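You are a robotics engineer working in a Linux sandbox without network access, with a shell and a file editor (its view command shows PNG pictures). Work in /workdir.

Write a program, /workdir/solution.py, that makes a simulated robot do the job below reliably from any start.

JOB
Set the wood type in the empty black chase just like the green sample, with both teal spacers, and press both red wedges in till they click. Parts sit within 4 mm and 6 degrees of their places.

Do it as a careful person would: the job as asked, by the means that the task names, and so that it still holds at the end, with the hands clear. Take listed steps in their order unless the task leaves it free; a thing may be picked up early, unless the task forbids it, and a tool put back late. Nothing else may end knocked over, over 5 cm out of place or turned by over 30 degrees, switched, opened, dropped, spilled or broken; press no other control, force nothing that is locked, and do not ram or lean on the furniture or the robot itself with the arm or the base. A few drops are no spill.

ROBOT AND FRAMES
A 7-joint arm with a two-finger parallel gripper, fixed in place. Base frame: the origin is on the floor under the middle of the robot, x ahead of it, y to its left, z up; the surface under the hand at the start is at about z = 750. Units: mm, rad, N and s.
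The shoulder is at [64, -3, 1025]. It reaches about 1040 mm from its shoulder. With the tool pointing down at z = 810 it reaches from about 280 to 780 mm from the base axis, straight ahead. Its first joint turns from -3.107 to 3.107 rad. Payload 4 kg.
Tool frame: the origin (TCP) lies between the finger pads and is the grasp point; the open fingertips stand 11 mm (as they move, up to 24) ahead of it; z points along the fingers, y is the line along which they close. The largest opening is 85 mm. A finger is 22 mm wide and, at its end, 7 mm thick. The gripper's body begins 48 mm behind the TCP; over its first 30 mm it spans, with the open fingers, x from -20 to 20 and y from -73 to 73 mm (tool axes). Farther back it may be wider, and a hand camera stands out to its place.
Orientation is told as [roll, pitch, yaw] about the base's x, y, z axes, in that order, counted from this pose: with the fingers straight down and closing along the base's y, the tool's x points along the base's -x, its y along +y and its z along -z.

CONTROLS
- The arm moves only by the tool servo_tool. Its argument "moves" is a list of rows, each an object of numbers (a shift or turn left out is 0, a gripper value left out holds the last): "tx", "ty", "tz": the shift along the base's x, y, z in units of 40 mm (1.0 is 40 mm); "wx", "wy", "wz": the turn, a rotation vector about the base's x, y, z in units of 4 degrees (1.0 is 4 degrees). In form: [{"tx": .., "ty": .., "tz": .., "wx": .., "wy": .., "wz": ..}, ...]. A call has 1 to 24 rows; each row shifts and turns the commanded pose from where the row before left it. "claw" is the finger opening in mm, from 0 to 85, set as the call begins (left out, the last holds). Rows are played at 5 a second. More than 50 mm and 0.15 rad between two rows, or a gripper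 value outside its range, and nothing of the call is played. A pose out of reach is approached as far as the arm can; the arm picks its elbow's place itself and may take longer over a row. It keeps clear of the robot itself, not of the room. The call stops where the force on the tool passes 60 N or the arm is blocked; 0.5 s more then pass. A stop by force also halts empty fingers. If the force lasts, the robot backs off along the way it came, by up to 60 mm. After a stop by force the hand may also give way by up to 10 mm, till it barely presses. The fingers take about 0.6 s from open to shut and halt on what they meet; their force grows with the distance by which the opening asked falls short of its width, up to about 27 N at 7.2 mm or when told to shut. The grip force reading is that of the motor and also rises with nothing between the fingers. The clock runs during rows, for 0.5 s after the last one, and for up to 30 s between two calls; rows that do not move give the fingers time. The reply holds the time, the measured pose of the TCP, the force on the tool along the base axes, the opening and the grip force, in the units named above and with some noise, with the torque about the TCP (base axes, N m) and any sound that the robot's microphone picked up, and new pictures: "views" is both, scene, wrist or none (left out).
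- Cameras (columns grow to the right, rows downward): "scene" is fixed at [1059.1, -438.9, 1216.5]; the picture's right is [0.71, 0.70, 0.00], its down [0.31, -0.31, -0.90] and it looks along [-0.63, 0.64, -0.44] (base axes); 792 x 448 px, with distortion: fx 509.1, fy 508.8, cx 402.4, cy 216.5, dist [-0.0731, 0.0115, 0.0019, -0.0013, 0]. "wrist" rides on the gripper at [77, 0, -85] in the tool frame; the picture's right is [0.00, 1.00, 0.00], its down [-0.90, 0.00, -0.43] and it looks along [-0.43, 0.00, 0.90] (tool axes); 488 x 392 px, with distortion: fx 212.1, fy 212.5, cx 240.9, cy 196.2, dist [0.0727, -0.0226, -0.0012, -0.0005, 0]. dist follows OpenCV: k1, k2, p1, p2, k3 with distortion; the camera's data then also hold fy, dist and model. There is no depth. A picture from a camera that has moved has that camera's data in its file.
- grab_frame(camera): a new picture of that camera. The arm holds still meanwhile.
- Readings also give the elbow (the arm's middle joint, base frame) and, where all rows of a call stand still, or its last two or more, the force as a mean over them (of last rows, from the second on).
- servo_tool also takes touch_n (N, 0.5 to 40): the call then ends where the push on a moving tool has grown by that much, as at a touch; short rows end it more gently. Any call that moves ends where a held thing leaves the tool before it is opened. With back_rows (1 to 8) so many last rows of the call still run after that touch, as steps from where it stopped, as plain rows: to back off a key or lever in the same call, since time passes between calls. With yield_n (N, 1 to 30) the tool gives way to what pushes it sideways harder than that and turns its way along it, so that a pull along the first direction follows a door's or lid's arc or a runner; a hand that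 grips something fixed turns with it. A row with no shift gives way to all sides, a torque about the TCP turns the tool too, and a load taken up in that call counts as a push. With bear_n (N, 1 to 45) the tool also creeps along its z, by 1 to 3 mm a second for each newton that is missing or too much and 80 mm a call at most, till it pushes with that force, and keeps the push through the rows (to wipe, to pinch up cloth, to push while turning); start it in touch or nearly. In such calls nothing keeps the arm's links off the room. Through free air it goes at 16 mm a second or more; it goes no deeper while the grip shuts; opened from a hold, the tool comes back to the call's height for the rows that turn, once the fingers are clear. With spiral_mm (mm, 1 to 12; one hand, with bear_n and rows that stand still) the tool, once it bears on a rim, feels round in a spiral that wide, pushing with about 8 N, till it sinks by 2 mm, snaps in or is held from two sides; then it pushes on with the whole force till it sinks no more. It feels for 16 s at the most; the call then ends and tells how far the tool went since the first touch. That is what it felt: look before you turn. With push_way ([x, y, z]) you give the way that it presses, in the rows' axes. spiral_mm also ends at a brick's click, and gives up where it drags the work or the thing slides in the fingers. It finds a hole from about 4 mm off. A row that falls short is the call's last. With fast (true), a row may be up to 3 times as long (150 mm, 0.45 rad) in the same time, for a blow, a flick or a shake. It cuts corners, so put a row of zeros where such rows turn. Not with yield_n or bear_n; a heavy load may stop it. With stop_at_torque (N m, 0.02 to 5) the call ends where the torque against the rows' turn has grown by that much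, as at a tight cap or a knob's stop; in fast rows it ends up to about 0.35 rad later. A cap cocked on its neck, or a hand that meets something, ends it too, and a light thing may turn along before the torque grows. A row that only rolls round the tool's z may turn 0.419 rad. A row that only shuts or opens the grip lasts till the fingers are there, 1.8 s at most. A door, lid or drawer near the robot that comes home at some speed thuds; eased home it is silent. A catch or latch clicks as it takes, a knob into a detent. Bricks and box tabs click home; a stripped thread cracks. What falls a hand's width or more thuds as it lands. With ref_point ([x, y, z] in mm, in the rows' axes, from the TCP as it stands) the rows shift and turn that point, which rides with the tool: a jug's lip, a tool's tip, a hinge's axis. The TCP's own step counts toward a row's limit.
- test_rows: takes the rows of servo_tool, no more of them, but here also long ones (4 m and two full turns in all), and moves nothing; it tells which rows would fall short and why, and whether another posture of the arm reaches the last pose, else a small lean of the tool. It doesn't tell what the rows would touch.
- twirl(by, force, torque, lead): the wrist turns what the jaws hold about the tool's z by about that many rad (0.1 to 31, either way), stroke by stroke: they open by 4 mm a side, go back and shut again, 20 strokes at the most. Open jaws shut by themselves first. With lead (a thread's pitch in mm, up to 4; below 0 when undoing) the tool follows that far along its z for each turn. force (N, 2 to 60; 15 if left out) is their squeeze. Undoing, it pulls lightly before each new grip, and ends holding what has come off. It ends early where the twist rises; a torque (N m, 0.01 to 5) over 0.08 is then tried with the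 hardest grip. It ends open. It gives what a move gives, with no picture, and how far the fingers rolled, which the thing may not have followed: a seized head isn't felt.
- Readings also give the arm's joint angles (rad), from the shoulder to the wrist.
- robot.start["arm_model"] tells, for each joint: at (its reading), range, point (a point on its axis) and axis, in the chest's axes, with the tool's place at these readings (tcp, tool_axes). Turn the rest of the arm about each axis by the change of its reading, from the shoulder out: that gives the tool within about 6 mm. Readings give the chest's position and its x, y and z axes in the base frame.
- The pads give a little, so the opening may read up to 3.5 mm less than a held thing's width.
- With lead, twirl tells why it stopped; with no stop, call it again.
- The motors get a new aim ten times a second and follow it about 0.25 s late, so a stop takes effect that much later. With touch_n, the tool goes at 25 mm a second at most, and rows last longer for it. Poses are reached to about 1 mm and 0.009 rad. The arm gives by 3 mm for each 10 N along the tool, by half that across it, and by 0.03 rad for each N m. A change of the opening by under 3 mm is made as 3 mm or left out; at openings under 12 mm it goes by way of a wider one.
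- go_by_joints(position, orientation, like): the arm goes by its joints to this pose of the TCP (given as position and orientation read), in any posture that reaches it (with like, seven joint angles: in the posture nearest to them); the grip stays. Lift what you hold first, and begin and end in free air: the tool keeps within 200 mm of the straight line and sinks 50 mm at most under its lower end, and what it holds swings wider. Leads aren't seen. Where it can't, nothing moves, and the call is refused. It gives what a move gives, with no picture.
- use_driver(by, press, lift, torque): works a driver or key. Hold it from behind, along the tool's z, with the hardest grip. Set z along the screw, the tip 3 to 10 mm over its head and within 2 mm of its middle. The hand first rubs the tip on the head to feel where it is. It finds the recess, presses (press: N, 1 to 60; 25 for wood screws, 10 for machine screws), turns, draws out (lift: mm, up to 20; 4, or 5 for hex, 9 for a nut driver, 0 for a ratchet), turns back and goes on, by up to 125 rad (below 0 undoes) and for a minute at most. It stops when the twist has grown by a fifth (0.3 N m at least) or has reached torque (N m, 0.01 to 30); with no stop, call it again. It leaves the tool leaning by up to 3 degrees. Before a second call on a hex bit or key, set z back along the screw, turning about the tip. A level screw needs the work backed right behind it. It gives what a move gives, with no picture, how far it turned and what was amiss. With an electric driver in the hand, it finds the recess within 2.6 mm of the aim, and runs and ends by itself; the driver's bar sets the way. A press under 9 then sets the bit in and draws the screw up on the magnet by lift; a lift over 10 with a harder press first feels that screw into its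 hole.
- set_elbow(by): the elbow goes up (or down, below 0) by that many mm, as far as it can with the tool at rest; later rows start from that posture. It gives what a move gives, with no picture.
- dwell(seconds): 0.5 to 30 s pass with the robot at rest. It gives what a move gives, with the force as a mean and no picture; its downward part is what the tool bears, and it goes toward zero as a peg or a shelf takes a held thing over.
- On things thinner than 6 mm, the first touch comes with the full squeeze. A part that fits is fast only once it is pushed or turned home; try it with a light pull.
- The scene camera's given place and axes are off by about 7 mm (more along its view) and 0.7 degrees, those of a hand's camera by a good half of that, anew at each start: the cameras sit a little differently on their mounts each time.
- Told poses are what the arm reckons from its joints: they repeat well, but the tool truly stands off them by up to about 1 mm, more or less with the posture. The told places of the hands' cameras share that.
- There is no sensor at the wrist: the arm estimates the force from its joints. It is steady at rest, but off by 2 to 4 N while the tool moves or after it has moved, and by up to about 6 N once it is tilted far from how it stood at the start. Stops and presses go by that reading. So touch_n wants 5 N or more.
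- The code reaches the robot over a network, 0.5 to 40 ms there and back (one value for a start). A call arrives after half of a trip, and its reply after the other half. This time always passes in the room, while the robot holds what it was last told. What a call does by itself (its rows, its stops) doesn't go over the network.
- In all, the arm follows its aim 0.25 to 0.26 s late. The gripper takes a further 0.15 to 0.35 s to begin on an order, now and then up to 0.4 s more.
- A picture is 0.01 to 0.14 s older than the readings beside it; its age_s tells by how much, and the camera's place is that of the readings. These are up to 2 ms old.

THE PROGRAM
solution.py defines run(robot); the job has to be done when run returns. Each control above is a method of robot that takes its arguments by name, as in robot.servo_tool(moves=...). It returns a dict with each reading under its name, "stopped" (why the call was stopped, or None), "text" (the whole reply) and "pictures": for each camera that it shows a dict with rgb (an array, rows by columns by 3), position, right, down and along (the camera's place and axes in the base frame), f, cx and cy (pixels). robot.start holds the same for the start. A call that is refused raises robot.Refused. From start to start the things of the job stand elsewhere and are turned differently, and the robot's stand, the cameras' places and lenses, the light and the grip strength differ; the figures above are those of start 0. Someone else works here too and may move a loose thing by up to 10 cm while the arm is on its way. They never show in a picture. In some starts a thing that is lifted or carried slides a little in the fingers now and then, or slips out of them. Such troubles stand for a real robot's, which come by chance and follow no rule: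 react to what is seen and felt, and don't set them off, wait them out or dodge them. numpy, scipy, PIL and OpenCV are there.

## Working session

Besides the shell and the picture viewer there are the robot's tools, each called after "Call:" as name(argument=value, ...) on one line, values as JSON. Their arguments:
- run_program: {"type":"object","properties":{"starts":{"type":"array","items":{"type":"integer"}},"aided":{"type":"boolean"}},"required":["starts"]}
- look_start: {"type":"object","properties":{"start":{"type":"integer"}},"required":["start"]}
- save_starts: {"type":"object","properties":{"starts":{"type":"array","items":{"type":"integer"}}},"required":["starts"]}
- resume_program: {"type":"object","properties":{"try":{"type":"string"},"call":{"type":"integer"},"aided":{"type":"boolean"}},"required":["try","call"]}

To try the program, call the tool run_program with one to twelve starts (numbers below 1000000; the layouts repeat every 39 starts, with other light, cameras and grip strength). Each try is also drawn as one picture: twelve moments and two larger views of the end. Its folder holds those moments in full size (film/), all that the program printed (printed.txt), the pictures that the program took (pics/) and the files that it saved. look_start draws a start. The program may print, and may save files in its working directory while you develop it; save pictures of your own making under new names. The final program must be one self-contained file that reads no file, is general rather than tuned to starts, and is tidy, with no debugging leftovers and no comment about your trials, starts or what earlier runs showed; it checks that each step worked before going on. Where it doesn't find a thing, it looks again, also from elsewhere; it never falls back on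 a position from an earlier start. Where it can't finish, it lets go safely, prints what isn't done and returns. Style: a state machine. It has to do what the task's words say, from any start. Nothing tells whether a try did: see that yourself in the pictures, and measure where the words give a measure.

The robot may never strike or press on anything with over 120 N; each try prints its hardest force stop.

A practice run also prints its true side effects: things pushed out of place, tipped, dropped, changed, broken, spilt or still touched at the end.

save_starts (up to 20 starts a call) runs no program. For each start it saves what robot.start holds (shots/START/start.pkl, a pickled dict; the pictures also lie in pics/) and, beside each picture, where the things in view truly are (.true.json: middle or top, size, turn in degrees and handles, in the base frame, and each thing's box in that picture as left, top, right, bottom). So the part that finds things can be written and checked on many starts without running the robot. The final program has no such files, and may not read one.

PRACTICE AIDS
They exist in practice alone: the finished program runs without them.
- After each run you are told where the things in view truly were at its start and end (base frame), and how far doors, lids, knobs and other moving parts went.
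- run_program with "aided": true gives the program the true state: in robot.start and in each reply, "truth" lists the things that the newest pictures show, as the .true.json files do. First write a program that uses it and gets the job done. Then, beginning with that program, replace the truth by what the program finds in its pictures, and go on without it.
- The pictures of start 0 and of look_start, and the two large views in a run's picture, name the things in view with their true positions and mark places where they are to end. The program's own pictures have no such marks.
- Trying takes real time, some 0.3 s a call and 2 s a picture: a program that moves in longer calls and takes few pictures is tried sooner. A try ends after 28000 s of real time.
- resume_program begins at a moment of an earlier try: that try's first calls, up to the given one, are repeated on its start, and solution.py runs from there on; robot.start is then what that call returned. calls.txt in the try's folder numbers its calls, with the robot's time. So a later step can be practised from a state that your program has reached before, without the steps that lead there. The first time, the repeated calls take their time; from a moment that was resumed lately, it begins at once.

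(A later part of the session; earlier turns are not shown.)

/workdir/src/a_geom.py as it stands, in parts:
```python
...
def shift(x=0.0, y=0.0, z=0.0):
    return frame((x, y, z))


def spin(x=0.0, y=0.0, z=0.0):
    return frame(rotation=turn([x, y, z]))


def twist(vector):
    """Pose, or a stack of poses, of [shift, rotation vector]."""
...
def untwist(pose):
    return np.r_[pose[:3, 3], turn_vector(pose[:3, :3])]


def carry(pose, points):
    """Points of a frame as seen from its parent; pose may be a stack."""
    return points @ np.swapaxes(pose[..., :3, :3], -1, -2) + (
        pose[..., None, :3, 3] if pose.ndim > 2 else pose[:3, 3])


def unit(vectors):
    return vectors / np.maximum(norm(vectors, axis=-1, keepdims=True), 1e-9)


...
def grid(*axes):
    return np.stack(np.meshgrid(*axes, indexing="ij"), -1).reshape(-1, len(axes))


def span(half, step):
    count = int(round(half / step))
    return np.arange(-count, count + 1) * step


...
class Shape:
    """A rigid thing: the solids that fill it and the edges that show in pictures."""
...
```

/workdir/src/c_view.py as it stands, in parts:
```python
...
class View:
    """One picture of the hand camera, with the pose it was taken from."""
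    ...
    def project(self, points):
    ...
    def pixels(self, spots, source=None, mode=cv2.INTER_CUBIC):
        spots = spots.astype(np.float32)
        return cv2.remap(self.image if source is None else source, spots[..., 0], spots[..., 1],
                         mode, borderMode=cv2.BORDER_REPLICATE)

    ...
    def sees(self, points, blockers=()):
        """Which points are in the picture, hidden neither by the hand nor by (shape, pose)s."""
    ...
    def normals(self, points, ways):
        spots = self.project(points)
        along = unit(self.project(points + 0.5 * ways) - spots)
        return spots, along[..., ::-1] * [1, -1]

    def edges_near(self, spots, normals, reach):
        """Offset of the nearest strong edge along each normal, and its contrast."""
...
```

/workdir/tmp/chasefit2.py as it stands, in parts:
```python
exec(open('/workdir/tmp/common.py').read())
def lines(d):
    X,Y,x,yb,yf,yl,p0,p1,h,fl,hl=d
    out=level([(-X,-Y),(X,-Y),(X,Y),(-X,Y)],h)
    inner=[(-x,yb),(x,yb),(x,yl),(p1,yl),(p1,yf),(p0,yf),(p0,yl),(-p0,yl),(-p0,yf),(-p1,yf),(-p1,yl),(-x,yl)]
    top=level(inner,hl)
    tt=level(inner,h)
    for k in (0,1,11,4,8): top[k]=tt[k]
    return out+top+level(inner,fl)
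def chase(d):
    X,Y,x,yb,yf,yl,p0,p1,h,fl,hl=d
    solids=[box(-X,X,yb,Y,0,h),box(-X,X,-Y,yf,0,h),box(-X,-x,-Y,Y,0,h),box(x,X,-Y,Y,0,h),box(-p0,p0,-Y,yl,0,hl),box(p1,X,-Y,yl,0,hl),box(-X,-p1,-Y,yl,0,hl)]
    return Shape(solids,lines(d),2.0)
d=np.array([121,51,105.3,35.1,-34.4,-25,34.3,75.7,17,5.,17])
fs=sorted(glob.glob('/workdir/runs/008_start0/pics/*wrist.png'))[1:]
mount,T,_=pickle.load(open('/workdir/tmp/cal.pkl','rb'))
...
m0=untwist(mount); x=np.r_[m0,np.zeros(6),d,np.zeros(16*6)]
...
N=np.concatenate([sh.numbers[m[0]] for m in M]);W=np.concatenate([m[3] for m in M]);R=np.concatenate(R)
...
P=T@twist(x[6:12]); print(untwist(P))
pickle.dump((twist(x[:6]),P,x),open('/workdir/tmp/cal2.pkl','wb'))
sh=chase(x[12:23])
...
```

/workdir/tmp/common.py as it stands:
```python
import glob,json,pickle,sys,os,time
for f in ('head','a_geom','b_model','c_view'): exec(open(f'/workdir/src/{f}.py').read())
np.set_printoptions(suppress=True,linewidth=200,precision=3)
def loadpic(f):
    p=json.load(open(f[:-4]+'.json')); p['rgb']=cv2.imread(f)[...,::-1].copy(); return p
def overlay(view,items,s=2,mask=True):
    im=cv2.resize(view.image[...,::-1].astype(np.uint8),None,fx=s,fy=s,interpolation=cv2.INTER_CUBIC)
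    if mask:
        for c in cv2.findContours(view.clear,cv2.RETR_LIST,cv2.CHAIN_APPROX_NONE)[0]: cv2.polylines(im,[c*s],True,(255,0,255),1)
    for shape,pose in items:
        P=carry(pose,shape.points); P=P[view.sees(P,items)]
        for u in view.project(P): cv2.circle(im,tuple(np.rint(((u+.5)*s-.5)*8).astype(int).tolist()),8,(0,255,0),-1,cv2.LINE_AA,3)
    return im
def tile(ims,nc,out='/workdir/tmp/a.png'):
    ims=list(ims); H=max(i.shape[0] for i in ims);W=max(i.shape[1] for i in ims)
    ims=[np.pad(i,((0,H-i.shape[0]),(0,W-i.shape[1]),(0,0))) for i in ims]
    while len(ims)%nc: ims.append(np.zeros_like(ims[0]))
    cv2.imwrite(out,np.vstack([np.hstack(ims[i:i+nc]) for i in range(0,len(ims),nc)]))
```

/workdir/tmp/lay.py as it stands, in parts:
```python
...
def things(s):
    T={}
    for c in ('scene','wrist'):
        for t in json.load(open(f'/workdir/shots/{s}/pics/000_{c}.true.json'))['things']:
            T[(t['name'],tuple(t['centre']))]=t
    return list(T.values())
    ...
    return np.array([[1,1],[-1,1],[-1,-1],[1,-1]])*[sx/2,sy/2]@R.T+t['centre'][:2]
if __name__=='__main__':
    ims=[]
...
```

View /workdir/tmp/a.png

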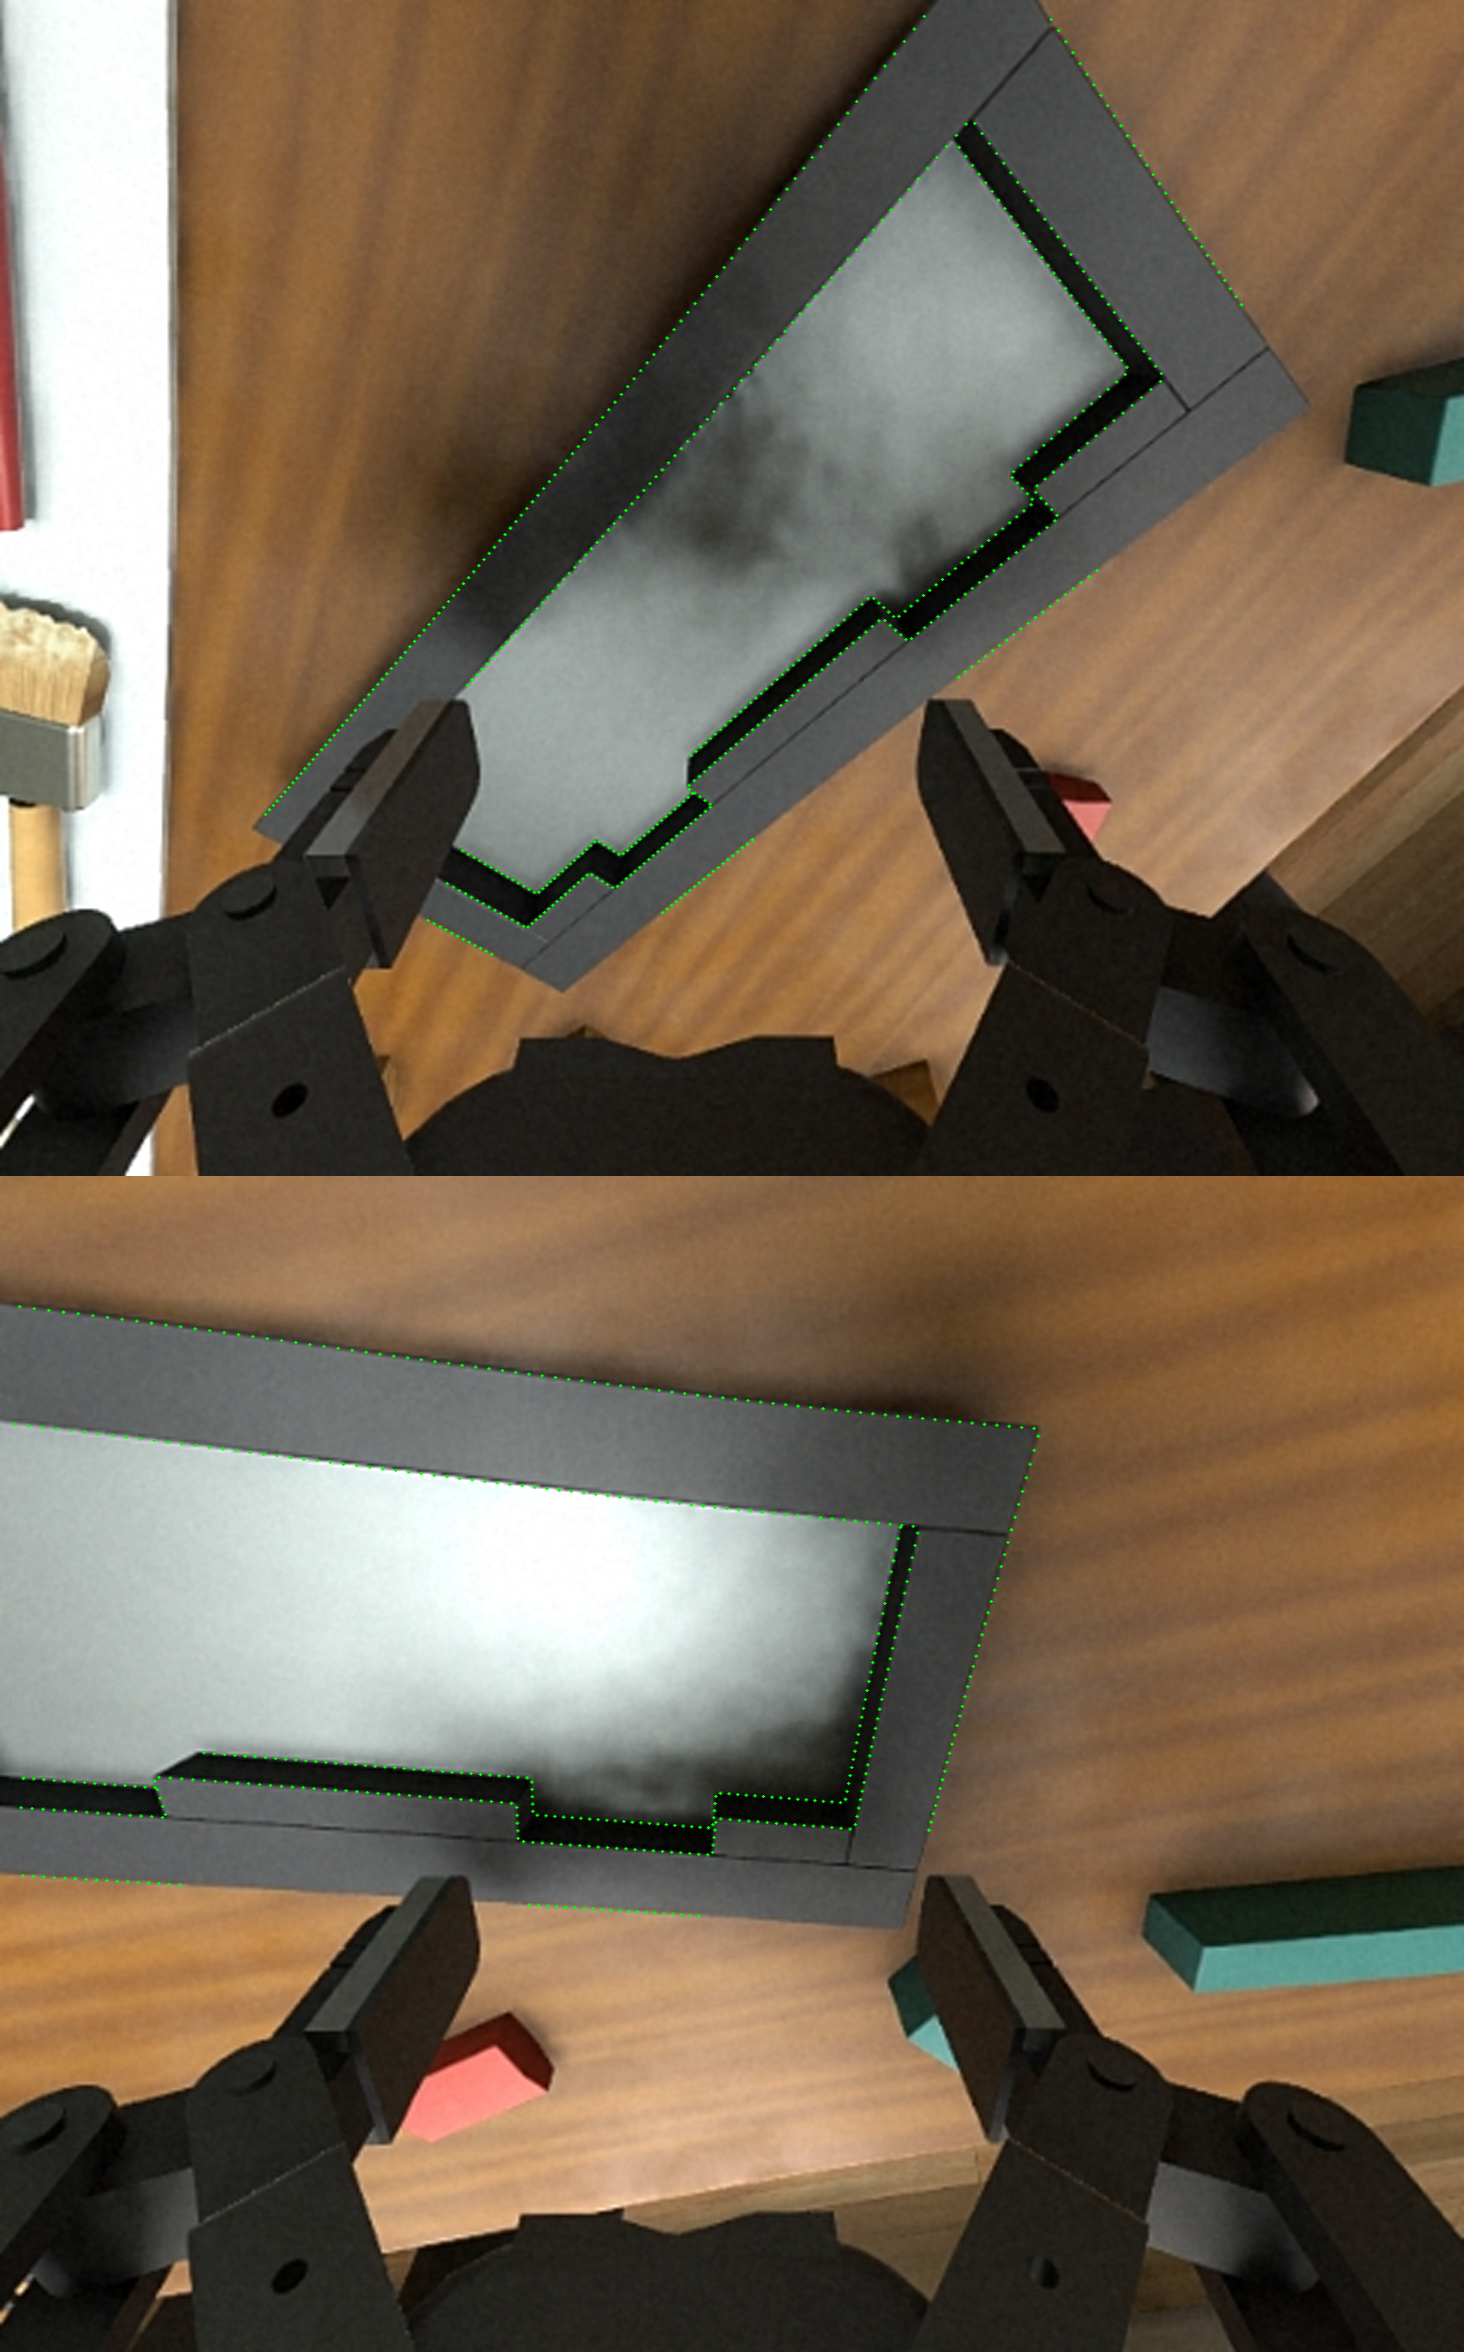

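```bash
cd /workdir; cat > tmp/bundle.py <<'EOF'
exec(open('/workdir/tmp/common.py').read())
def free_lines(sh,lines,V,P,reaches=(2,1.5,1.5,1.2),free_mount=None,view_sd=(.3,.3,.3,.002,.002,.002),line_sd=1.5,vw=1.0):
    """linearised: each line gets two normal offsets; each view a pose"""
    L=np.array(lines); nl=len(L); nv=len(V)
    w_=unit(L[:,1]-L[:,0]); e1=np.cross(w_,[0,0,1.]); e1[norm(e1,axis=1)<.1]=[1,0,0]; e1=unit(e1); e2=np.cross(e1,w_)
    base=sh.points.copy()
    x=np.zeros(12+6*nv+2*nl)
    mount=V[0].mount; m0=mount.copy()
    def proj(x,i,c):
        o=x[12+6*nv:].reshape(nl,2)[sh.numbers[c]]
        pts=base[c]+o[:,:1]*e1[sh.numbers[c]]+o[:,1:]*e2[sh.numbers[c]]
        mount[:]=m0@twist(x[:6])
        return V[i].project(carry(P@twist(x[6:12])@twist(x[12+6*i:18+6*i]),pts))
    sd=np.r_[free_mount if free_mount is not None else [1e-4]*6,[5,5,5,.05,.05,.05],np.tile(view_sd,nv)*vw,[line_sd]*2*nl]
    for reach in reaches:
        A=[];b=[];W=[];N=[]
        for i,v in enumerate(V):
            Pi=P@twist(x[6:12])@twist(x[12+6*i:18+6*i]); mount[:]=m0@twist(x[:6])
            c=np.flatnonzero(v.sees(carry(Pi,base),[(sh,Pi)]))
            if len(c)<3: continue
            s=proj(x,i,c); _,n=v.normals(carry(Pi,base[c]),sh.ways[c]@Pi[:3,:3].T)
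            o,con=v.edges_near(s,n,reach); w=con**2/(con**2+144)*(con>4)
            a_,b_=cKDTree(s).query_pairs(5.0,output_type='ndarray').T
            ap=np.abs(((s[a_]-s[b_])*n[a_]).sum(1)); cr=(sh.numbers[c[a_]]!=sh.numbers[c[b_]])&(ap<3)&(np.abs((n[a_]*n[b_]).sum(1))>.97)
            w[np.r_[a_[cr],b_[cr]]]*=.02
            J=np.zeros((len(c),len(x)))
            for k in list(range(12))+list(range(12+6*i,18+6*i)):
                dx=np.zeros(len(x)); dx[k]=1e-4; J[:,k]=((proj(x+dx,i,c)-s)*n).sum(1)/1e-4
            for k in (0,1):
                dx=np.zeros(len(x)); dx[12+6*nv+k::2]=1e-3; J[np.arange(len(c)),12+6*nv+2*sh.numbers[c]+k]=((proj(x+dx,i,c)-s)*n).sum(1)/1e-3
            A.append(J);b.append(o);W.append(w);N.append(sh.numbers[c])
        A=np.vstack(A);b=np.concatenate(b);W=np.concatenate(W);N=np.concatenate(N);st=np.zeros(len(x))
        for _ in range(6):
            t=W/(1+((b-A@st)/.4)**2)/.5**2; H=A.T@(A*t[:,None])+np.diag(1/sd**2); st=np.linalg.solve(H,A.T@(t*b)-x/sd**2)
        x+=st
    mount[:]=m0@twist(x[:6])
    o=x[12+6*nv:].reshape(nl,2); s=np.sqrt(np.diag(inv(H)))[12+6*nv:].reshape(nl,2); r=b-A@st
    for k in range(nl):
        m=(N==k)&(W>.1)
        print(k,(L[k]+o[k,0]*e1[k]+o[k,1]*e2[k]).ravel().round(2),m.sum(),s[k].round(2),np.percentile(np.abs(r[m]),70).round(2) if m.any() else '')
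    print('mount',untwist(mount),'pose',untwist(P@twist(x[6:12])))
    return x,P@twist(x[6:12])
if __name__=='__main__':
    exec(open('/workdir/tmp/chasefit2.py').read().split('fs=sorted')[0])
    fs=sorted(glob.glob('/workdir/runs/008_start0/pics/*wrist.png'))[1:]
    mount,T,x=pickle.load(open('/workdir/tmp/cal2.pkl','rb'))
    V=[View(loadpic(f),85,mount) for f in fs[:16]]
    d=x[12:23]; d[10]=17
    x,P=free_lines(chase(d),lines(d),V,T,free_mount=[2,2,2,.01,.01,.01])
    print(x[12:12+96].reshape(-1,6)*[1,1,1,57,57,57])
EOF
python tmp/bundle.py
```

```text
0 [-121.16  -51.06   16.32  121.16  -51.06   16.32] 1579 [0.4 0.3] 0.18
1 [121.04 -50.84  17.25 121.04  50.84  17.25] 459 [0.43 0.32] 0.16
2 [ 121.16   50.99   17.15 -121.16   50.99   17.15] 1446 [0.41 0.3 ] 0.21
3 [-121.11   50.84   17.12 -121.11  -50.84   17.12] 459 [0.43 0.32] 0.15
4 [-105.36   35.41   16.26  105.36   35.41   16.26] 1181 [0.41 0.3 ] 0.16
5 [105.38  35.17  17.04 105.38 -25.    17.04] 326 [0.43 0.32] 0.11
6 [105.36 -25.14  16.76  75.69 -25.14  16.76] 119 [0.4  0.31] 0.13
7 [ 75.76 -25.    17.05  75.76 -34.37  17.05] 45 [0.42 0.33] 0.13
8 [ 75.69 -34.51  16.71  34.29 -34.51  16.71] 225 [0.4 0.3] 0.14
9 [ 34.31 -34.37  17.35  34.31 -25.    17.35] 62 [0.41 0.31] 0.35
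10 [ 34.29 -25.17  16.74 -34.29 -25.17  16.74] 398 [0.4 0.3] 0.26
11 [-34.32 -25.    17.42 -34.32 -34.37  17.42] 67 [0.41 0.31] 0.23
12 [-34.29 -34.52  16.69 -75.69 -34.52  16.69] 253 [0.4  0.31] 0.21
13 [-75.64 -34.37  17.25 -75.64 -25.    17.25] 38 [0.42 0.35] 0.26
14 [ -75.69  -25.1    16.76 -105.36  -25.1    16.76] 112 [0.4  0.31] 0.19
15 [-105.27  -25.     17.3  -105.27   35.17   17.3 ] 329 [0.42 0.32] 0.17
16 [-105.36   35.38    5.28  105.36   35.38    5.28] 795 [0.41 0.32] 0.13
17 [105.14  35.17   6.03 105.14 -25.     6.03] 287 [0.43 0.33] 0.12
18 [105.36 -25.07   5.09  75.69 -25.07   5.09] 77 [0.45 0.52] 0.15
19 [ 75.58 -25.     5.95  75.58 -34.37   5.95] 37 [0.43 0.35] 0.1
20 [ 75.69 -34.36   5.12  34.29 -34.36   5.12] 130 [0.41 0.35] 0.12
21 [ 34.06 -34.37   5.21  34.06 -25.     5.21] 15 [0.46 0.6 ] 0.21
22 [ 34.29 -24.82   5.58 -34.29 -24.82   5.58] 229 [0.4  0.32] 0.1
23 [-34.32 -25.     5.9  -34.32 -34.37   5.9 ] 20 [0.43 0.53] 0.13
24 [-34.29 -34.12   5.61 -75.69 -34.12   5.61] 154 [0.41 0.35] 0.15
25 [-75.63 -34.37   5.98 -75.63 -25.     5.98] 34 [0.43 0.37] 0.15
26 [ -75.69  -25.      5.23 -105.36  -25.      5.23] 64 [0.45 0.51] 0.1
27 [-105.03  -25.      6.22 -105.03   35.17    6.22] 303 [0.42 0.32] 0.11
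mount [ 4.52  -0.582 -1.458  0.006  0.004 -0.001] pose [565.527 220.386 746.418   0.001   0.002  -1.13 ]
[[-0.226 -0.131  0.006 -0.007  0.185 -0.078]
 [ 0.105 -0.175 -0.049  0.064 -0.054  0.051]
 [ 0.141  0.229  0.017  0.016  0.1   -0.051]
 [-0.11   0.256  0.168  0.124  0.025  0.059]
 [ 0.021  0.247 -0.157 -0.065  0.077 -0.005]
 [ 0.213 -0.347  0.05  -0.052  0.002  0.018]
 [-0.124 -0.467  0.165 -0.144 -0.096  0.035]
 [-0.128 -0.009 -0.107 -0.081 -0.035  0.003]
 [-0.135  0.059 -0.255 -0.133 -0.106 -0.027]
 [-0.394  0.126  0.073  0.097  0.008 -0.021]
 [ 0.149 -0.008 -0.219 -0.028 -0.084  0.05 ]
 [ 0.4    0.051 -0.066  0.151 -0.029 -0.032]
 [ 0.168  0.367 -0.215 -0.052  0.037  0.002]
 [ 0.078  0.097  0.414  0.092 -0.041 -0.084]
 [ 0.149 -0.269 -0.011 -0.034 -0.034  0.028]
 [-0.306 -0.026  0.186  0.053  0.043  0.05 ]]
```

```bash
cd /workdir; cat > tmp/letters.py <<'EOF'
__name__='x'
exec(open('/workdir/tmp/bundle.py').read())
fs=sorted(glob.glob('/workdir/runs/008_start0/pics/*wrist.png'))[1:]
mount=twist([4.52,-0.582,-1.458,0.006,0.004,-0.001])
mount[:]=inv(CAMERA)@shift(z=-3.6)@CAMERA@mount
print(untwist(mount))
pickle.dump(mount,open('/workdir/tmp/mount0.pkl','wb'))
V=[View(loadpic(f),85,mount) for f in fs]
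items=[('D',348,232,7,28),('G',437,419,-22,29),('S',250,353,-121,24),('A',269,417,111,32),('N',204,538,126,30),('E',333,343,-50,21),('R',406,327,109,26),('block',554,47,173,18),('stick',663,-56,-52,209)]
def body(w,l=42,h=20):
    b=box(-w/2,w/2,-l/2,l/2,0,h); return Shape([b],b.lines,1.5),b.lines
out={};ims=[]
for k,(n,x,y,a,w) in enumerate(items):
    sh,ls=body(w,14 if n=='stick' else 42); T=shift(x,y,750)@spin(z=np.radians(a)); vs=V[16+4*k:20+4*k]
    f=fit(sh,T,vs,[3,3,2,.01,.01,.05],reaches=(4,3,2,1.5,1.2,1.2))
    print(n,untwist(inv(T)@f.pose),f.support)
    x_,P=free_lines(sh,ls,vs,f.pose,line_sd=1.0)
    out[n]=[P@twist(x_[12+6*i:18+6*i]) for i in range(4)]
    for v,Pi in zip(vs,out[n]):
        if n in('stick',):continue
        g=grid(-span(25,.125),span(20,.125)); Q=np.c_[g[:,1],g[:,0],np.full(len(g),23 if len(n)==1 else 20)]
        ims.append(v.pixels(v.project(carry(Pi,Q)).reshape(401,321,2))[...,::-1].clip(0,255).astype(np.uint8))
pickle.dump(out,open('/workdir/tmp/poses.pkl','wb'))
tile([cv2.resize(i,None,fx=.7,fy=.7) for i in ims],8)
EOF
python tmp/letters.py
```

```text
[ 4.52   0.966 -4.708  0.006  0.004 -0.001]
D [-0.455  1.713  0.411  0.005  0.003 -0.011] 0.8480243161094225
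0 [-14.   -21.02  -0.    14.   -21.02  -0.  ] 18 [0.46 0.98] 0.39
1 [ 13.91 -21.    -0.12  13.91  21.    -0.12] 28 [0.46 0.9 ] 0.56
2 [ 14.    21.01  -0.   -14.    21.01  -0.  ] 17 [0.46 0.98] 0.38
3 [-13.92  21.    -0.12 -13.92 -21.    -0.12] 27 [0.46 0.9 ] 0.47
4 [-14.   -21.    20.04  14.   -21.    20.04] 71 [0.38 0.56] 0.18
5 [ 13.76 -21.    20.17  13.76  21.    20.17] 83 [0.38 0.54] 0.16
6 [ 14.    20.97  20.06 -14.    20.97  20.06] 70 [0.38 0.57] 0.16
7 [-13.83  21.    19.98 -13.83 -21.    19.98] 84 [0.38 0.54] 0.19
8 [-13.55 -21.08   0.   -13.55 -21.08  20.  ] 21 [0.45 0.4 ] 0.11
9 [ 13.73 -20.79   0.    13.73 -20.79  20.  ] 13 [0.57 0.58] 0.07
10 [13.47 21.02  0.   13.47 21.02 20.  ] 21 [0.45 0.39] 0.09
11 [-13.56  20.87   0.   -13.56  20.87  20.  ] 13 [0.62 0.59] 0.23
mount [ 4.52   0.966 -4.708  0.006  0.004 -0.001] pose [347.406 233.625 750.482   0.008  -0.005   0.114]
G [-1.37   0.551  0.452  0.005  0.005 -0.001] 0.9486301369863014
0 [-14.5  -20.91   0.02  14.5  -20.91   0.02] 19 [0.45 0.98] 0.37
1 [ 14.46 -21.     0.01  14.46  21.     0.01] 27 [0.48 0.96] 0.39
2 [ 14.5   21.05  -0.01 -14.5   21.05  -0.01] 19 [0.46 0.98] 0.25
3 [-14.69  21.    -0.05 -14.69 -21.    -0.05] 28 [0.47 0.96] 0.23
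4 [-14.5  -21.01  20.27  14.5  -21.01  20.27] 71 [0.38 0.57] 0.15
5 [ 14.48 -21.    19.8   14.48  21.    19.8 ] 105 [0.38 0.56] 0.17
6 [ 14.5   20.99  20.05 -14.5   20.99  20.05] 71 [0.38 0.57] 0.19
7 [-14.49  21.    19.92 -14.49 -21.    19.92] 106 [0.38 0.57] 0.32
8 [-14.06 -20.85   0.   -14.06 -20.85  20.  ] 19 [0.48 0.42] 0.39
9 [ 14.31 -20.88   0.    14.31 -20.88  20.  ] 13 [0.55 0.55] 0.09
10 [14.51 20.72  0.   14.51 20.72 20.  ] 22 [0.45 0.41] 0.33
11 [-14.52  20.89   0.   -14.52  20.89  20.  ] 13 [0.56 0.57] 0.09
mount [ 4.52   0.966 -4.708  0.006  0.004 -0.001] pose [436.122 419.955 750.447   0.005  -0.004  -0.382]
S [-0.936 -1.329  0.613 -0.001  0.011  0.009] 0.9043062200956937
0 [-12.   -20.99   0.    12.   -20.99   0.  ] 16 [0.46 0.98] 0.2
1 [ 11.73 -21.     0.05  11.73  21.     0.05] 28 [0.45 0.86] 0.05
2 [ 12.    21.09  -0.02 -12.    21.09  -0.02] 16 [0.45 0.98] 0.32
3 [-11.9   21.    -0.08 -11.9  -21.    -0.08] 28 [0.47 0.9 ] 0.4
4 [-12.   -21.06  19.97  12.   -21.06  19.97] 59 [0.38 0.56] 0.13
5 [ 11.9  -21.    19.79  11.9   21.    19.79] 84 [0.38 0.53] 0.12
6 [ 12.    20.9   20.01 -12.    20.9   20.01] 59 [0.38 0.56] 0.17
7 [-11.71  21.    20.27 -11.71 -21.    20.27] 84 [0.38 0.53] 0.2
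8 [-11.56 -20.89   0.   -11.56 -20.89  20.  ] 21 [0.43 0.4 ] 0.08
9 [ 11.84 -20.68   0.    11.84 -20.68  20.  ] 13 [0.55 0.53] 0.05
10 [11.57 20.86  0.   11.57 20.86 20.  ] 21 [0.43 0.4 ] 0.1
11 [-11.87  20.77   0.   -11.87  20.77  20.  ] 13 [0.63 0.58] 0.14
mount [ 4.52   0.966 -4.708  0.006  0.004 -0.001] pose [249.217 354.39  750.557  -0.001   0.007  -2.107]
A [ 0.948  0.496  0.103 -0.007 -0.001 -0.003] 0.8175787728026535
0 [-16.   -21.21  -0.05  16.   -21.21  -0.05] 21 [0.45 0.98] 0.19
1 [ 16.01 -21.    -0.    16.01  21.    -0.  ] 25 [0.48 0.97] 0.49
2 [ 16.    21.1   -0.02 -16.    21.1   -0.02] 21 [0.46 0.98] 0.1
3 [-15.9   21.     0.03 -15.9  -21.     0.03] 28 [0.47 0.97] 0.12
4 [-16.   -20.95  20.07  16.   -20.95  20.07] 78 [0.38 0.57] 0.14
5 [ 15.92 -21.    20.16  15.92  21.    20.16] 105 [0.38 0.56] 0.1
6 [ 16.    21.24  19.75 -16.    21.24  19.75] 82 [0.38 0.57] 0.13
7 [-16.03  21.    20.07 -16.03 -21.    20.07] 107 [0.38 0.56] 0.11
8 [-16.1  -20.76   0.   -16.1  -20.76  20.  ] 22 [0.46 0.4 ] 0.08
9 [ 15.94 -20.75   0.    15.94 -20.75  20.  ] 13 [0.59 0.59] 0.27
10 [15.94 20.89  0.   15.94 20.89 20.  ] 21 [0.45 0.4 ] 0.05
11 [-15.76  20.45   0.   -15.76  20.45  20.  ] 12 [0.65 0.66] 0.2
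mount [ 4.52   0.966 -4.708  0.006  0.004 -0.001] pose [268.083 417.897 750.413   0.005  -0.001   1.932]
N [ 1.494  0.149  0.473 -0.004 -0.007 -0.003] 0.8887122416534181
0 [-15.   -21.14  -0.03  15.   -21.14  -0.03] 20 [0.46 0.98] 0.31
1 [ 15.19 -21.    -0.05  15.19  21.    -0.05] 25 [0.46 0.89] 0.4
2 [ 15.    21.06  -0.01 -15.    21.06  -0.01] 20 [0.46 0.98] 0.07
3 [-15.19  21.    -0.05 -15.19 -21.    -0.05] 28 [0.48 0.96] 0.23
4 [-15.   -20.92  20.31  15.   -20.92  20.31] 75 [0.39 0.57] 0.11
5 [ 15.16 -21.    19.92  15.16  21.    19.92] 84 [0.39 0.55] 0.18
6 [ 15.    21.33  19.93 -15.    21.33  19.93] 77 [0.39 0.57] 0.11
7 [-15.21  21.    19.97 -15.21 -21.    19.97] 104 [0.39 0.55] 0.21
8 [-15.17 -20.91   0.   -15.17 -20.91  20.  ] 22 [0.45 0.41] 0.11
9 [ 14.88 -20.82   0.    14.88 -20.82  20.  ] 12 [0.7  0.69] 0.44
10 [15.34 20.72  0.   15.34 20.72 20.  ] 22 [0.44 0.4 ] 0.09
11 [-15.    20.68   0.   -15.    20.68  20.  ] 12 [0.6  0.59] 0.12
mount [ 4.52   0.966 -4.708  0.006  0.004 -0.001] pose [202.989 539.13  750.256   0.004   0.002   2.194]
E [-2.152  0.261  0.474  0.003 -0.001 -0.007] 0.8026315789473685
0 [-10.5  -20.91   0.02  10.5  -20.91   0.02] 14 [0.46 0.98] 0.26
1 [ 10.28 -21.     0.16  10.28  21.     0.16] 28 [0.48 0.92] 0.57
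2 [ 10.5   20.97   0.01 -10.5   20.97   0.01] 14 [0.46 0.98] 0.49
3 [-10.2   21.    -0.02 -10.2  -21.    -0.02] 27 [0.48 0.92] 0.92
4 [-10.5  -21.05  20.27  10.5  -21.05  20.27] 51 [0.38 0.58] 0.12
5 [ 10.3  -21.    19.49  10.3   21.    19.49] 84 [0.39 0.55] 0.19
6 [ 10.5   20.85  19.96 -10.5   20.85  19.96] 52 [0.38 0.58] 0.25
7 [-10.46  21.    20.09 -10.46 -21.    20.09] 84 [0.39 0.55] 0.17
8 [-10.29 -20.66   0.   -10.29 -20.66  20.  ] 22 [0.44 0.4 ] 0.25
9 [ 10.4  -20.57   0.    10.4  -20.57  20.  ] 13 [0.57 0.55] 0.23
10 [10.41 20.7   0.   10.41 20.7  20.  ] 21 [0.45 0.44] 0.25
11 [-10.45  20.69   0.   -10.45  20.69  20.  ] 13 [0.59 0.56] 0.35
mount [ 4.52   0.966 -4.708  0.006  0.004 -0.001] pose [331.853 344.934 750.318   0.006   0.004  -0.878]
R [ 1.419  0.342  0.426 -0.003 -0.005 -0.003] 0.9184952978056427
0 [-13.   -21.11  -0.03  13.   -21.11  -0.03] 17 [0.46 0.98] 0.16
1 [ 13.03 -21.    -0.11  13.03  21.    -0.11] 28 [0.47 0.93] 0.22
2 [ 13.    21.08  -0.02 -13.    21.08  -0.02] 17 [0.46 0.98] 0.25
3 [-12.99  21.     0.03 -12.99 -21.     0.03] 25 [0.46 0.86] 0.3
4 [-13.   -21.02  19.97  13.   -21.02  19.97] 64 [0.38 0.57] 0.1
5 [ 12.79 -21.    19.97  12.79  21.    19.97] 83 [0.39 0.55] 0.17
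6 [ 13.    21.1   20.06 -13.    21.1   20.06] 64 [0.38 0.57] 0.11
7 [-12.93  21.    20.12 -12.93 -21.    20.12] 84 [0.39 0.54] 0.13
8 [-12.59 -20.8    0.   -12.59 -20.8   20.  ] 20 [0.46 0.41] 0.46
9 [ 13.05 -20.82   0.    13.05 -20.82  20.  ] 13 [0.6  0.59] 0.13
10 [12.52 21.03  0.   12.52 21.03 20.  ] 21 [0.46 0.4 ] 0.26
11 [-12.89  20.55   0.   -12.89  20.55  20.  ] 13 [0.64 0.61] 0.06
mount [ 4.52   0.966 -4.708  0.006  0.004 -0.001] pose [405.281 328.131 750.332  -0.007  -0.      1.897]
block [ 0.833 -1.719 -0.066 -0.003 -0.003  0.002] 0.8197278911564626
0 [ -9.   -20.85   0.03   9.   -20.85   0.03] 12 [0.45 0.98] 0.07
1 [  8.68 -21.     0.19   8.68  21.     0.19] 28 [0.47 0.88] 0.17
2 [ 9.   20.85  0.04 -9.   20.85  0.04] 12 [0.46 0.98] 0.21
3 [ -8.78  21.    -0.    -8.78 -21.    -0.  ] 28 [0.48 0.95] 0.14
4 [ -9.   -20.81  20.03   9.   -20.81  20.03] 43 [0.38 0.57] 0.11
5 [  8.95 -21.    19.96   8.95  21.    19.96] 84 [0.38 0.54] 0.1
6 [ 9.   20.95 19.6  -9.   20.95 19.6 ] 43 [0.38 0.57] 0.2
7 [ -8.72  21.    20.14  -8.72 -21.    20.14] 84 [0.38 0.55] 0.07
8 [ -8.74 -21.03   0.    -8.74 -21.03  20.  ] 21 [0.43 0.39] 0.07
9 [  8.84 -20.72   0.     8.84 -20.72  20.  ] 13 [0.53 0.51] 0.14
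10 [ 8.41 20.86  0.    8.41 20.86 20.  ] 21 [0.42 0.39] 0.27
11 [-8.66 20.75  0.   -8.66 20.75 20.  ] 13 [0.55 0.52] 0.09
mount [ 4.52   0.966 -4.708  0.006  0.004 -0.001] pose [553.417  48.865 749.864   0.006  -0.002   3.015]
stick [-1.151  0.507 -0.423  0.011 -0.    -0.005] 0.9644295302013423
0 [-104.5    -6.79    0.07  104.5    -6.79    0.07] 139 [0.49 0.96] 0.16
1 [104.5  -7.    0.  104.5   7.    0. ] 0 [1. 1.] 
2 [ 104.5     6.88    0.04 -104.5     6.88    0.04] 139 [0.49 0.96] 0.14
3 [-104.5    7.     0.  -104.5   -7.     0. ] 0 [1. 1.] 
4 [-104.5    -7.     19.38  104.5    -7.     19.38] 543 [0.39 0.58] 0.22
5 [104.35  -7.    20.17 104.35   7.    20.17] 27 [0.75 0.83] 0.14
6 [ 104.5     6.73   19.76 -104.5     6.73   19.76] 542 [0.39 0.58] 0.15
7 [-104.24    7.     20.6  -104.24   -7.     20.6 ] 27 [0.75 0.82] 0.1
8 [-104.46   -6.9     0.   -104.46   -6.9    20.  ] 13 [0.92 0.61] 0.12
9 [104.41  -6.82   0.   104.41  -6.82  20.  ] 13 [0.91 0.62] 0.15
10 [104.45   6.91   0.   104.45   6.91  20.  ] 13 [0.92 0.61] 0.04
11 [-104.5     6.99    0.   -104.5     6.99   20.  ] 13 [0.92 0.61] 0.04
mount [ 4.52   0.966 -4.708  0.006  0.004 -0.001] pose [662.319 -54.494 749.908  -0.004  -0.005  -0.912]
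```

View /workdir/tmp/a.png

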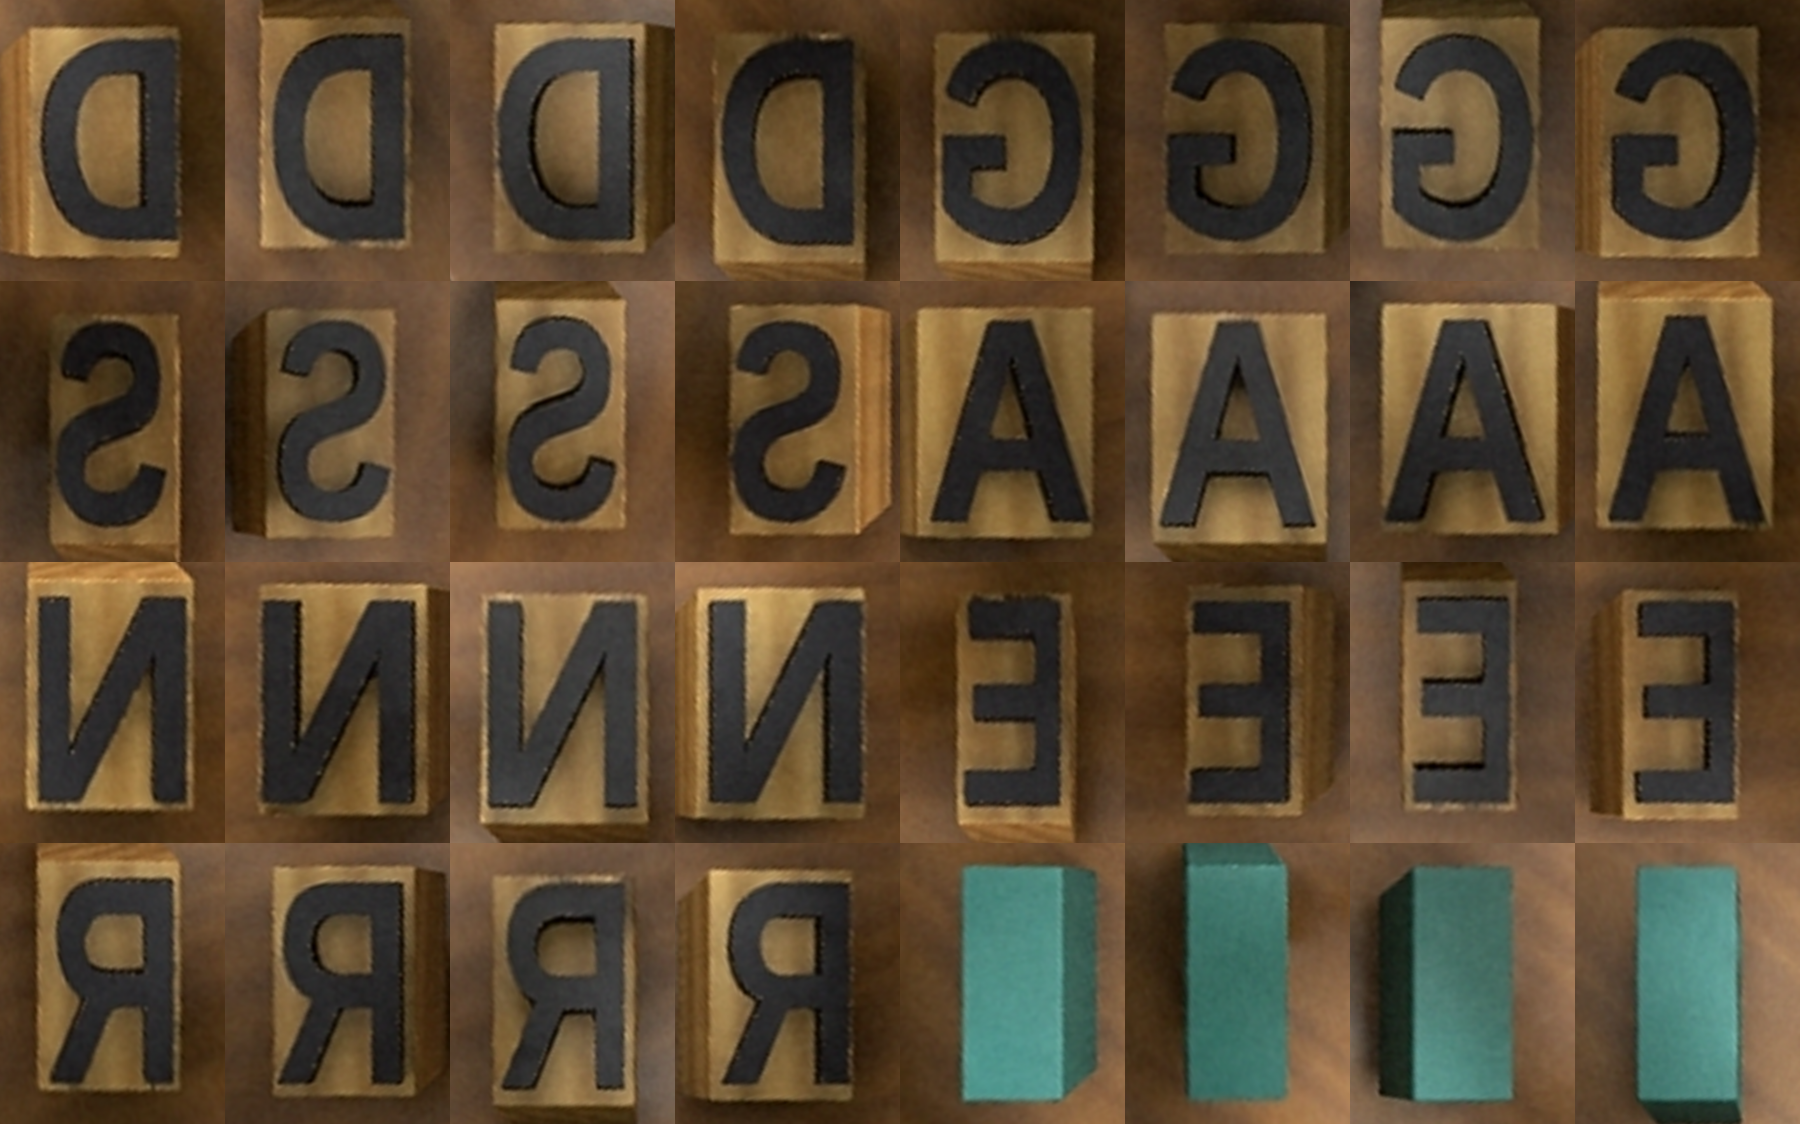

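```bash
cd /workdir; cat > tmp/glyphs.py <<'EOF'
exec(open('/workdir/tmp/common.py').read())
fs=sorted(glob.glob('/workdir/runs/008_start0/pics/*wrist.png'))[1:]
mount=pickle.load(open('/workdir/tmp/mount0.pkl','rb')); out=pickle.load(open('/workdir/tmp/poses.pkl','rb'))
V=[View(loadpic(f),85,mount) for f in fs]
W=dict(D=27.7,G=29,S=23.7,A=32,N=30.3,E=20.8,R=25.9)
G={};ims=[]
for k,n in enumerate('DGSANER'):
    S=[]
    g=grid(-span(25,.1),span(20,.1)); Q=np.c_[g[:,1],g[:,0],np.full(len(g),23)]
    inside=((np.abs(Q[:,0])<W[n]/2-.3)&(np.abs(Q[:,1])<20.5)).reshape(501,401)
    for v,P in zip(V[16+4*k:20+4*k],out[n]):
        im=v.pixels(v.project(carry(P,Q)).reshape(501,401,2))
        c=im[...,0]-im[...,2]; hi=np.percentile(c[inside],80); lo=np.percentile(c[inside],15)
        r=im[...,0]; hi2=np.percentile(r[inside],80); lo2=np.percentile(r[inside],15)
        S.append(np.clip((r-lo2)/(hi2-lo2),-.05,.8))
    S=np.sort(S,0); m=cv2.GaussianBlur(S[1:].mean(0),(0,0),1.5)
    mask=((m<.36)&inside).astype(np.uint8)
    cs=[c for c in cv2.findContours(mask,cv2.RETR_LIST,cv2.CHAIN_APPROX_NONE)[0] if cv2.contourArea(c)>800]
    polys=[cv2.approxPolyDP(c,2.6,True)[:,0] for c in cs]
    im=cv2.cvtColor((m.clip(0,1)*255).astype(np.uint8),cv2.COLOR_GRAY2BGR)
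    for p in polys:
        cv2.polylines(im,[p],True,(0,255,0),1)
        for q in p: cv2.circle(im,tuple(map(int,q)),2,(0,0,255),-1)
    G[n]=[np.c_[p[:,0]/10-20,25-p[:,1]/10].round(1) for p in polys]; ims.append(im)
    print(n,[' '.join(f'{x:g},{y:g}' for x,y in p) for p in G[n]])
pickle.dump(G,open('/workdir/tmp/glyphs.pkl','wb')); tile(ims,4)
EOF
python tmp/glyphs.py; python - <<'EOF'
import sys; sys.path.insert(0,'/workdir/tmp')
from lay import things
S={}
for s in range(39):
    for t in things(s):
        if any(k in t['name'] for k in ('letter','spacing','wedge','chase','sample')): S.setdefault(t['name'],set()).add(tuple(t['size']))
print(S)
EOF
```

```text
D ['5.6,12.5 6.2,12.1 6.7,4.9 6.5,-7.9 6.1,-10.2 4.3,-11.7 0.9,-11.8 -2.6,-10.5 -5,-7.3 -5.9,-4.3 -6.3,-0.5 -6,4.5 -5.3,7.3 -4.5,8.8 -2.6,10.8 1.6,12.4', '-2.8,17.1 -5.2,15.9 -8.6,12.6 -10.6,7.9 -11.3,4.1 -11.2,-3.8 -10.5,-7.2 -9.2,-10.6 -6.3,-14.9 -2.2,-17.3 0.3,-17.9 11.5,-17.6 11.9,-15.9 12,-6.9 12.3,-6.5 12.8,-6.7 12.8,-6 12,-5.2 12.3,-4.6 12,-0.2 12.3,2.3 12.9,2.7 12.4,4.2 12.6,5.2 11.9,6.7 12.2,7.5 12,10.3 12.9,11.6 12.5,17.5 10.8,18.1 7.5,17.8 1.7,18.1']
G ['-1,18.8 -2.3,18.6 -6.8,16.4 -8.6,15.1 -11,11.9 -11.7,9.3 -11.1,8.7 -7.4,7.3 -5.4,10.4 -2.6,11.9 1.1,12.2 3.8,11 6,7.8 7.1,3.3 7.1,-3.7 5.8,-8.2 3.4,-10.9 0.6,-12 -2.9,-12 -5.8,-11 -7.2,-9.7 -7.7,-7.9 -7.5,-4.7 -1.7,-4.1 -1.7,0.7 -2.9,1.1 -11.9,1 -12.4,0.4 -12.3,-11.1 -11.8,-12.5 -8.7,-15.4 -4.7,-17.2 -0.3,-17.8 3,-17.3 5.8,-16.1 9.2,-12.9 11.2,-8.9 12.8,0.5 12,7.1 10.8,10.7 8.7,14.3 5.7,16.9 0.7,18.6']
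S ['-2.8,17.7 -5.6,16.7 -7.5,15.1 -9,11.6 -9,9.5 -5,8.4 -4.3,8.9 -3.7,10.8 -2.5,12 0.5,12.6 2.6,11.1 3.5,9.4 3.6,8 2.3,5.7 1.2,4.6 -3.8,2.6 -7.8,0.2 -9.5,-2.2 -9.7,-4.5 -10.5,-6.4 -11.2,-6 -10.7,-4.8 -11.5,-0.8 -11.5,-6.7 -11.2,-7 -11.5,-8.7 -10.9,-8.6 -10.9,-7.5 -10.6,-7.1 -10.3,-7.3 -10.2,-8.8 -8.9,-12.7 -7.9,-14.5 -5.7,-16.6 -3.1,-17.6 0.8,-17.9 4.2,-17 6.7,-15.2 8.5,-12.6 9.4,-9 8.8,-8.4 5.4,-7.6 4.4,-9.5 1.9,-11.7 0.1,-12.3 -1.9,-12.3 -3.7,-11.4 -4.8,-10.1 -5.2,-8.7 -5,-5.9 -3.4,-4 -1.7,-2.9 4.7,-0.4 7.2,2.1 8.3,5.5 8.3,10.4 7.4,13.5 6.1,15.5 4.6,16.7 2,17.6']
A ['-0.3,4.7 0.4,4.4 1.1,3 2.1,2.2 3,-1 2.2,-1.4 2.3,-2.4 1.6,-2.9 -2.1,-2.4 -2.9,-1 -1.8,2.4', '3.2,17.8 -3,17.8 -3.5,17.4 -13.8,-16.7 -13.5,-17.9 -7.8,-17.9 -5.5,-11.4 -3.8,-9.9 -0.3,-9 3.5,-9.2 5.3,-10.4 6.5,-12.6 8.2,-17.8 10.8,-18.2 13.8,-17.9 7.6,4.5']
N ['12.8,17.7 6.8,17.9 5.6,17.3 -3.2,-0.5 -5.6,-4.1 -5.8,-5.1 -7,-6.4 -7.6,-6 -7.3,-1.4 -7.7,1.4 -7.7,17.2 -8.1,17.8 -12.9,17.7 -13.3,1 -12.9,-17.7 -8.4,-18.1 -6.2,-17.9 -5.4,-17.4 4,1.4 5.8,3.1 6.9,1 7.3,-1.3 7.6,-17.5 8,-17.9 10.1,-18.1 13.2,-17.8 13.3,15']
E ['-7.4,18 -7.9,17.4 -7.8,12.8 -7.5,12.4 3.1,12 4.1,8.8 3.6,4.3 2.9,3.8 0.2,3.2 -6.1,3.1 -6.8,2.7 -6.7,-2.3 3,-2.7 4,-4.4 3.9,-10.3 2.5,-11.8 -8.2,-12.5 -8.3,-17.4 -8,-17.7 7.9,-17.6 8.3,-15 8.4,14.3 8.7,16 8.4,17.5 7.6,18.1 3.1,18.5']
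R ['-3.9,10.6 -2.4,11.9 0.3,12.3 4.9,11.9 5.7,10.2 6.1,2 4.7,1.5 -1,1.3 -2.7,1.9 -3.9,3.2 -5,6.5 -4.8,8.7', '10.6,17.8 -2.3,17.6 -4.6,17 -6.6,15.8 -8.2,13.9 -9,11.9 -9.6,8.3 -9.5,4.4 -8.2,0.5 -5.7,-2.8 -5.6,-4.6 -7.2,-9.6 -10.5,-17 -10.4,-17.8 -5.3,-17.8 -0.3,-5.9 1.4,-4.6 3.7,-4.5 5.1,-5.3 5.9,-7.5 6.2,-17.6 7,-18 10.8,-17.9 11,3.5 10.7,9.2 11,14.6']
{'black chase': {(242.0, 102.0, 17.0)}, 'letter d block': {(28.0, 42.0, 23.0)}, 'letter g block': {(29.0, 42.0, 23.0)}, 'letter s block': {(24.0, 42.0, 23.0)}, 'letter a block': {(32.0, 42.0, 23.0)}, 'letter n block': {(30.0, 42.0, 23.0)}, 'letter e block': {(21.0, 42.0, 23.0)}, 'letter r block': {(26.0, 42.0, 23.0)}, 'spacing block': {(18.0, 42.0, 20.0)}, 'spacing stick': {(209.0, 14.0, 20.0)}, 'red wedge': {(40.0, 12.0, 23.0)}, 'green sample chase': {(242.0, 102.0, 53.0)}}
```

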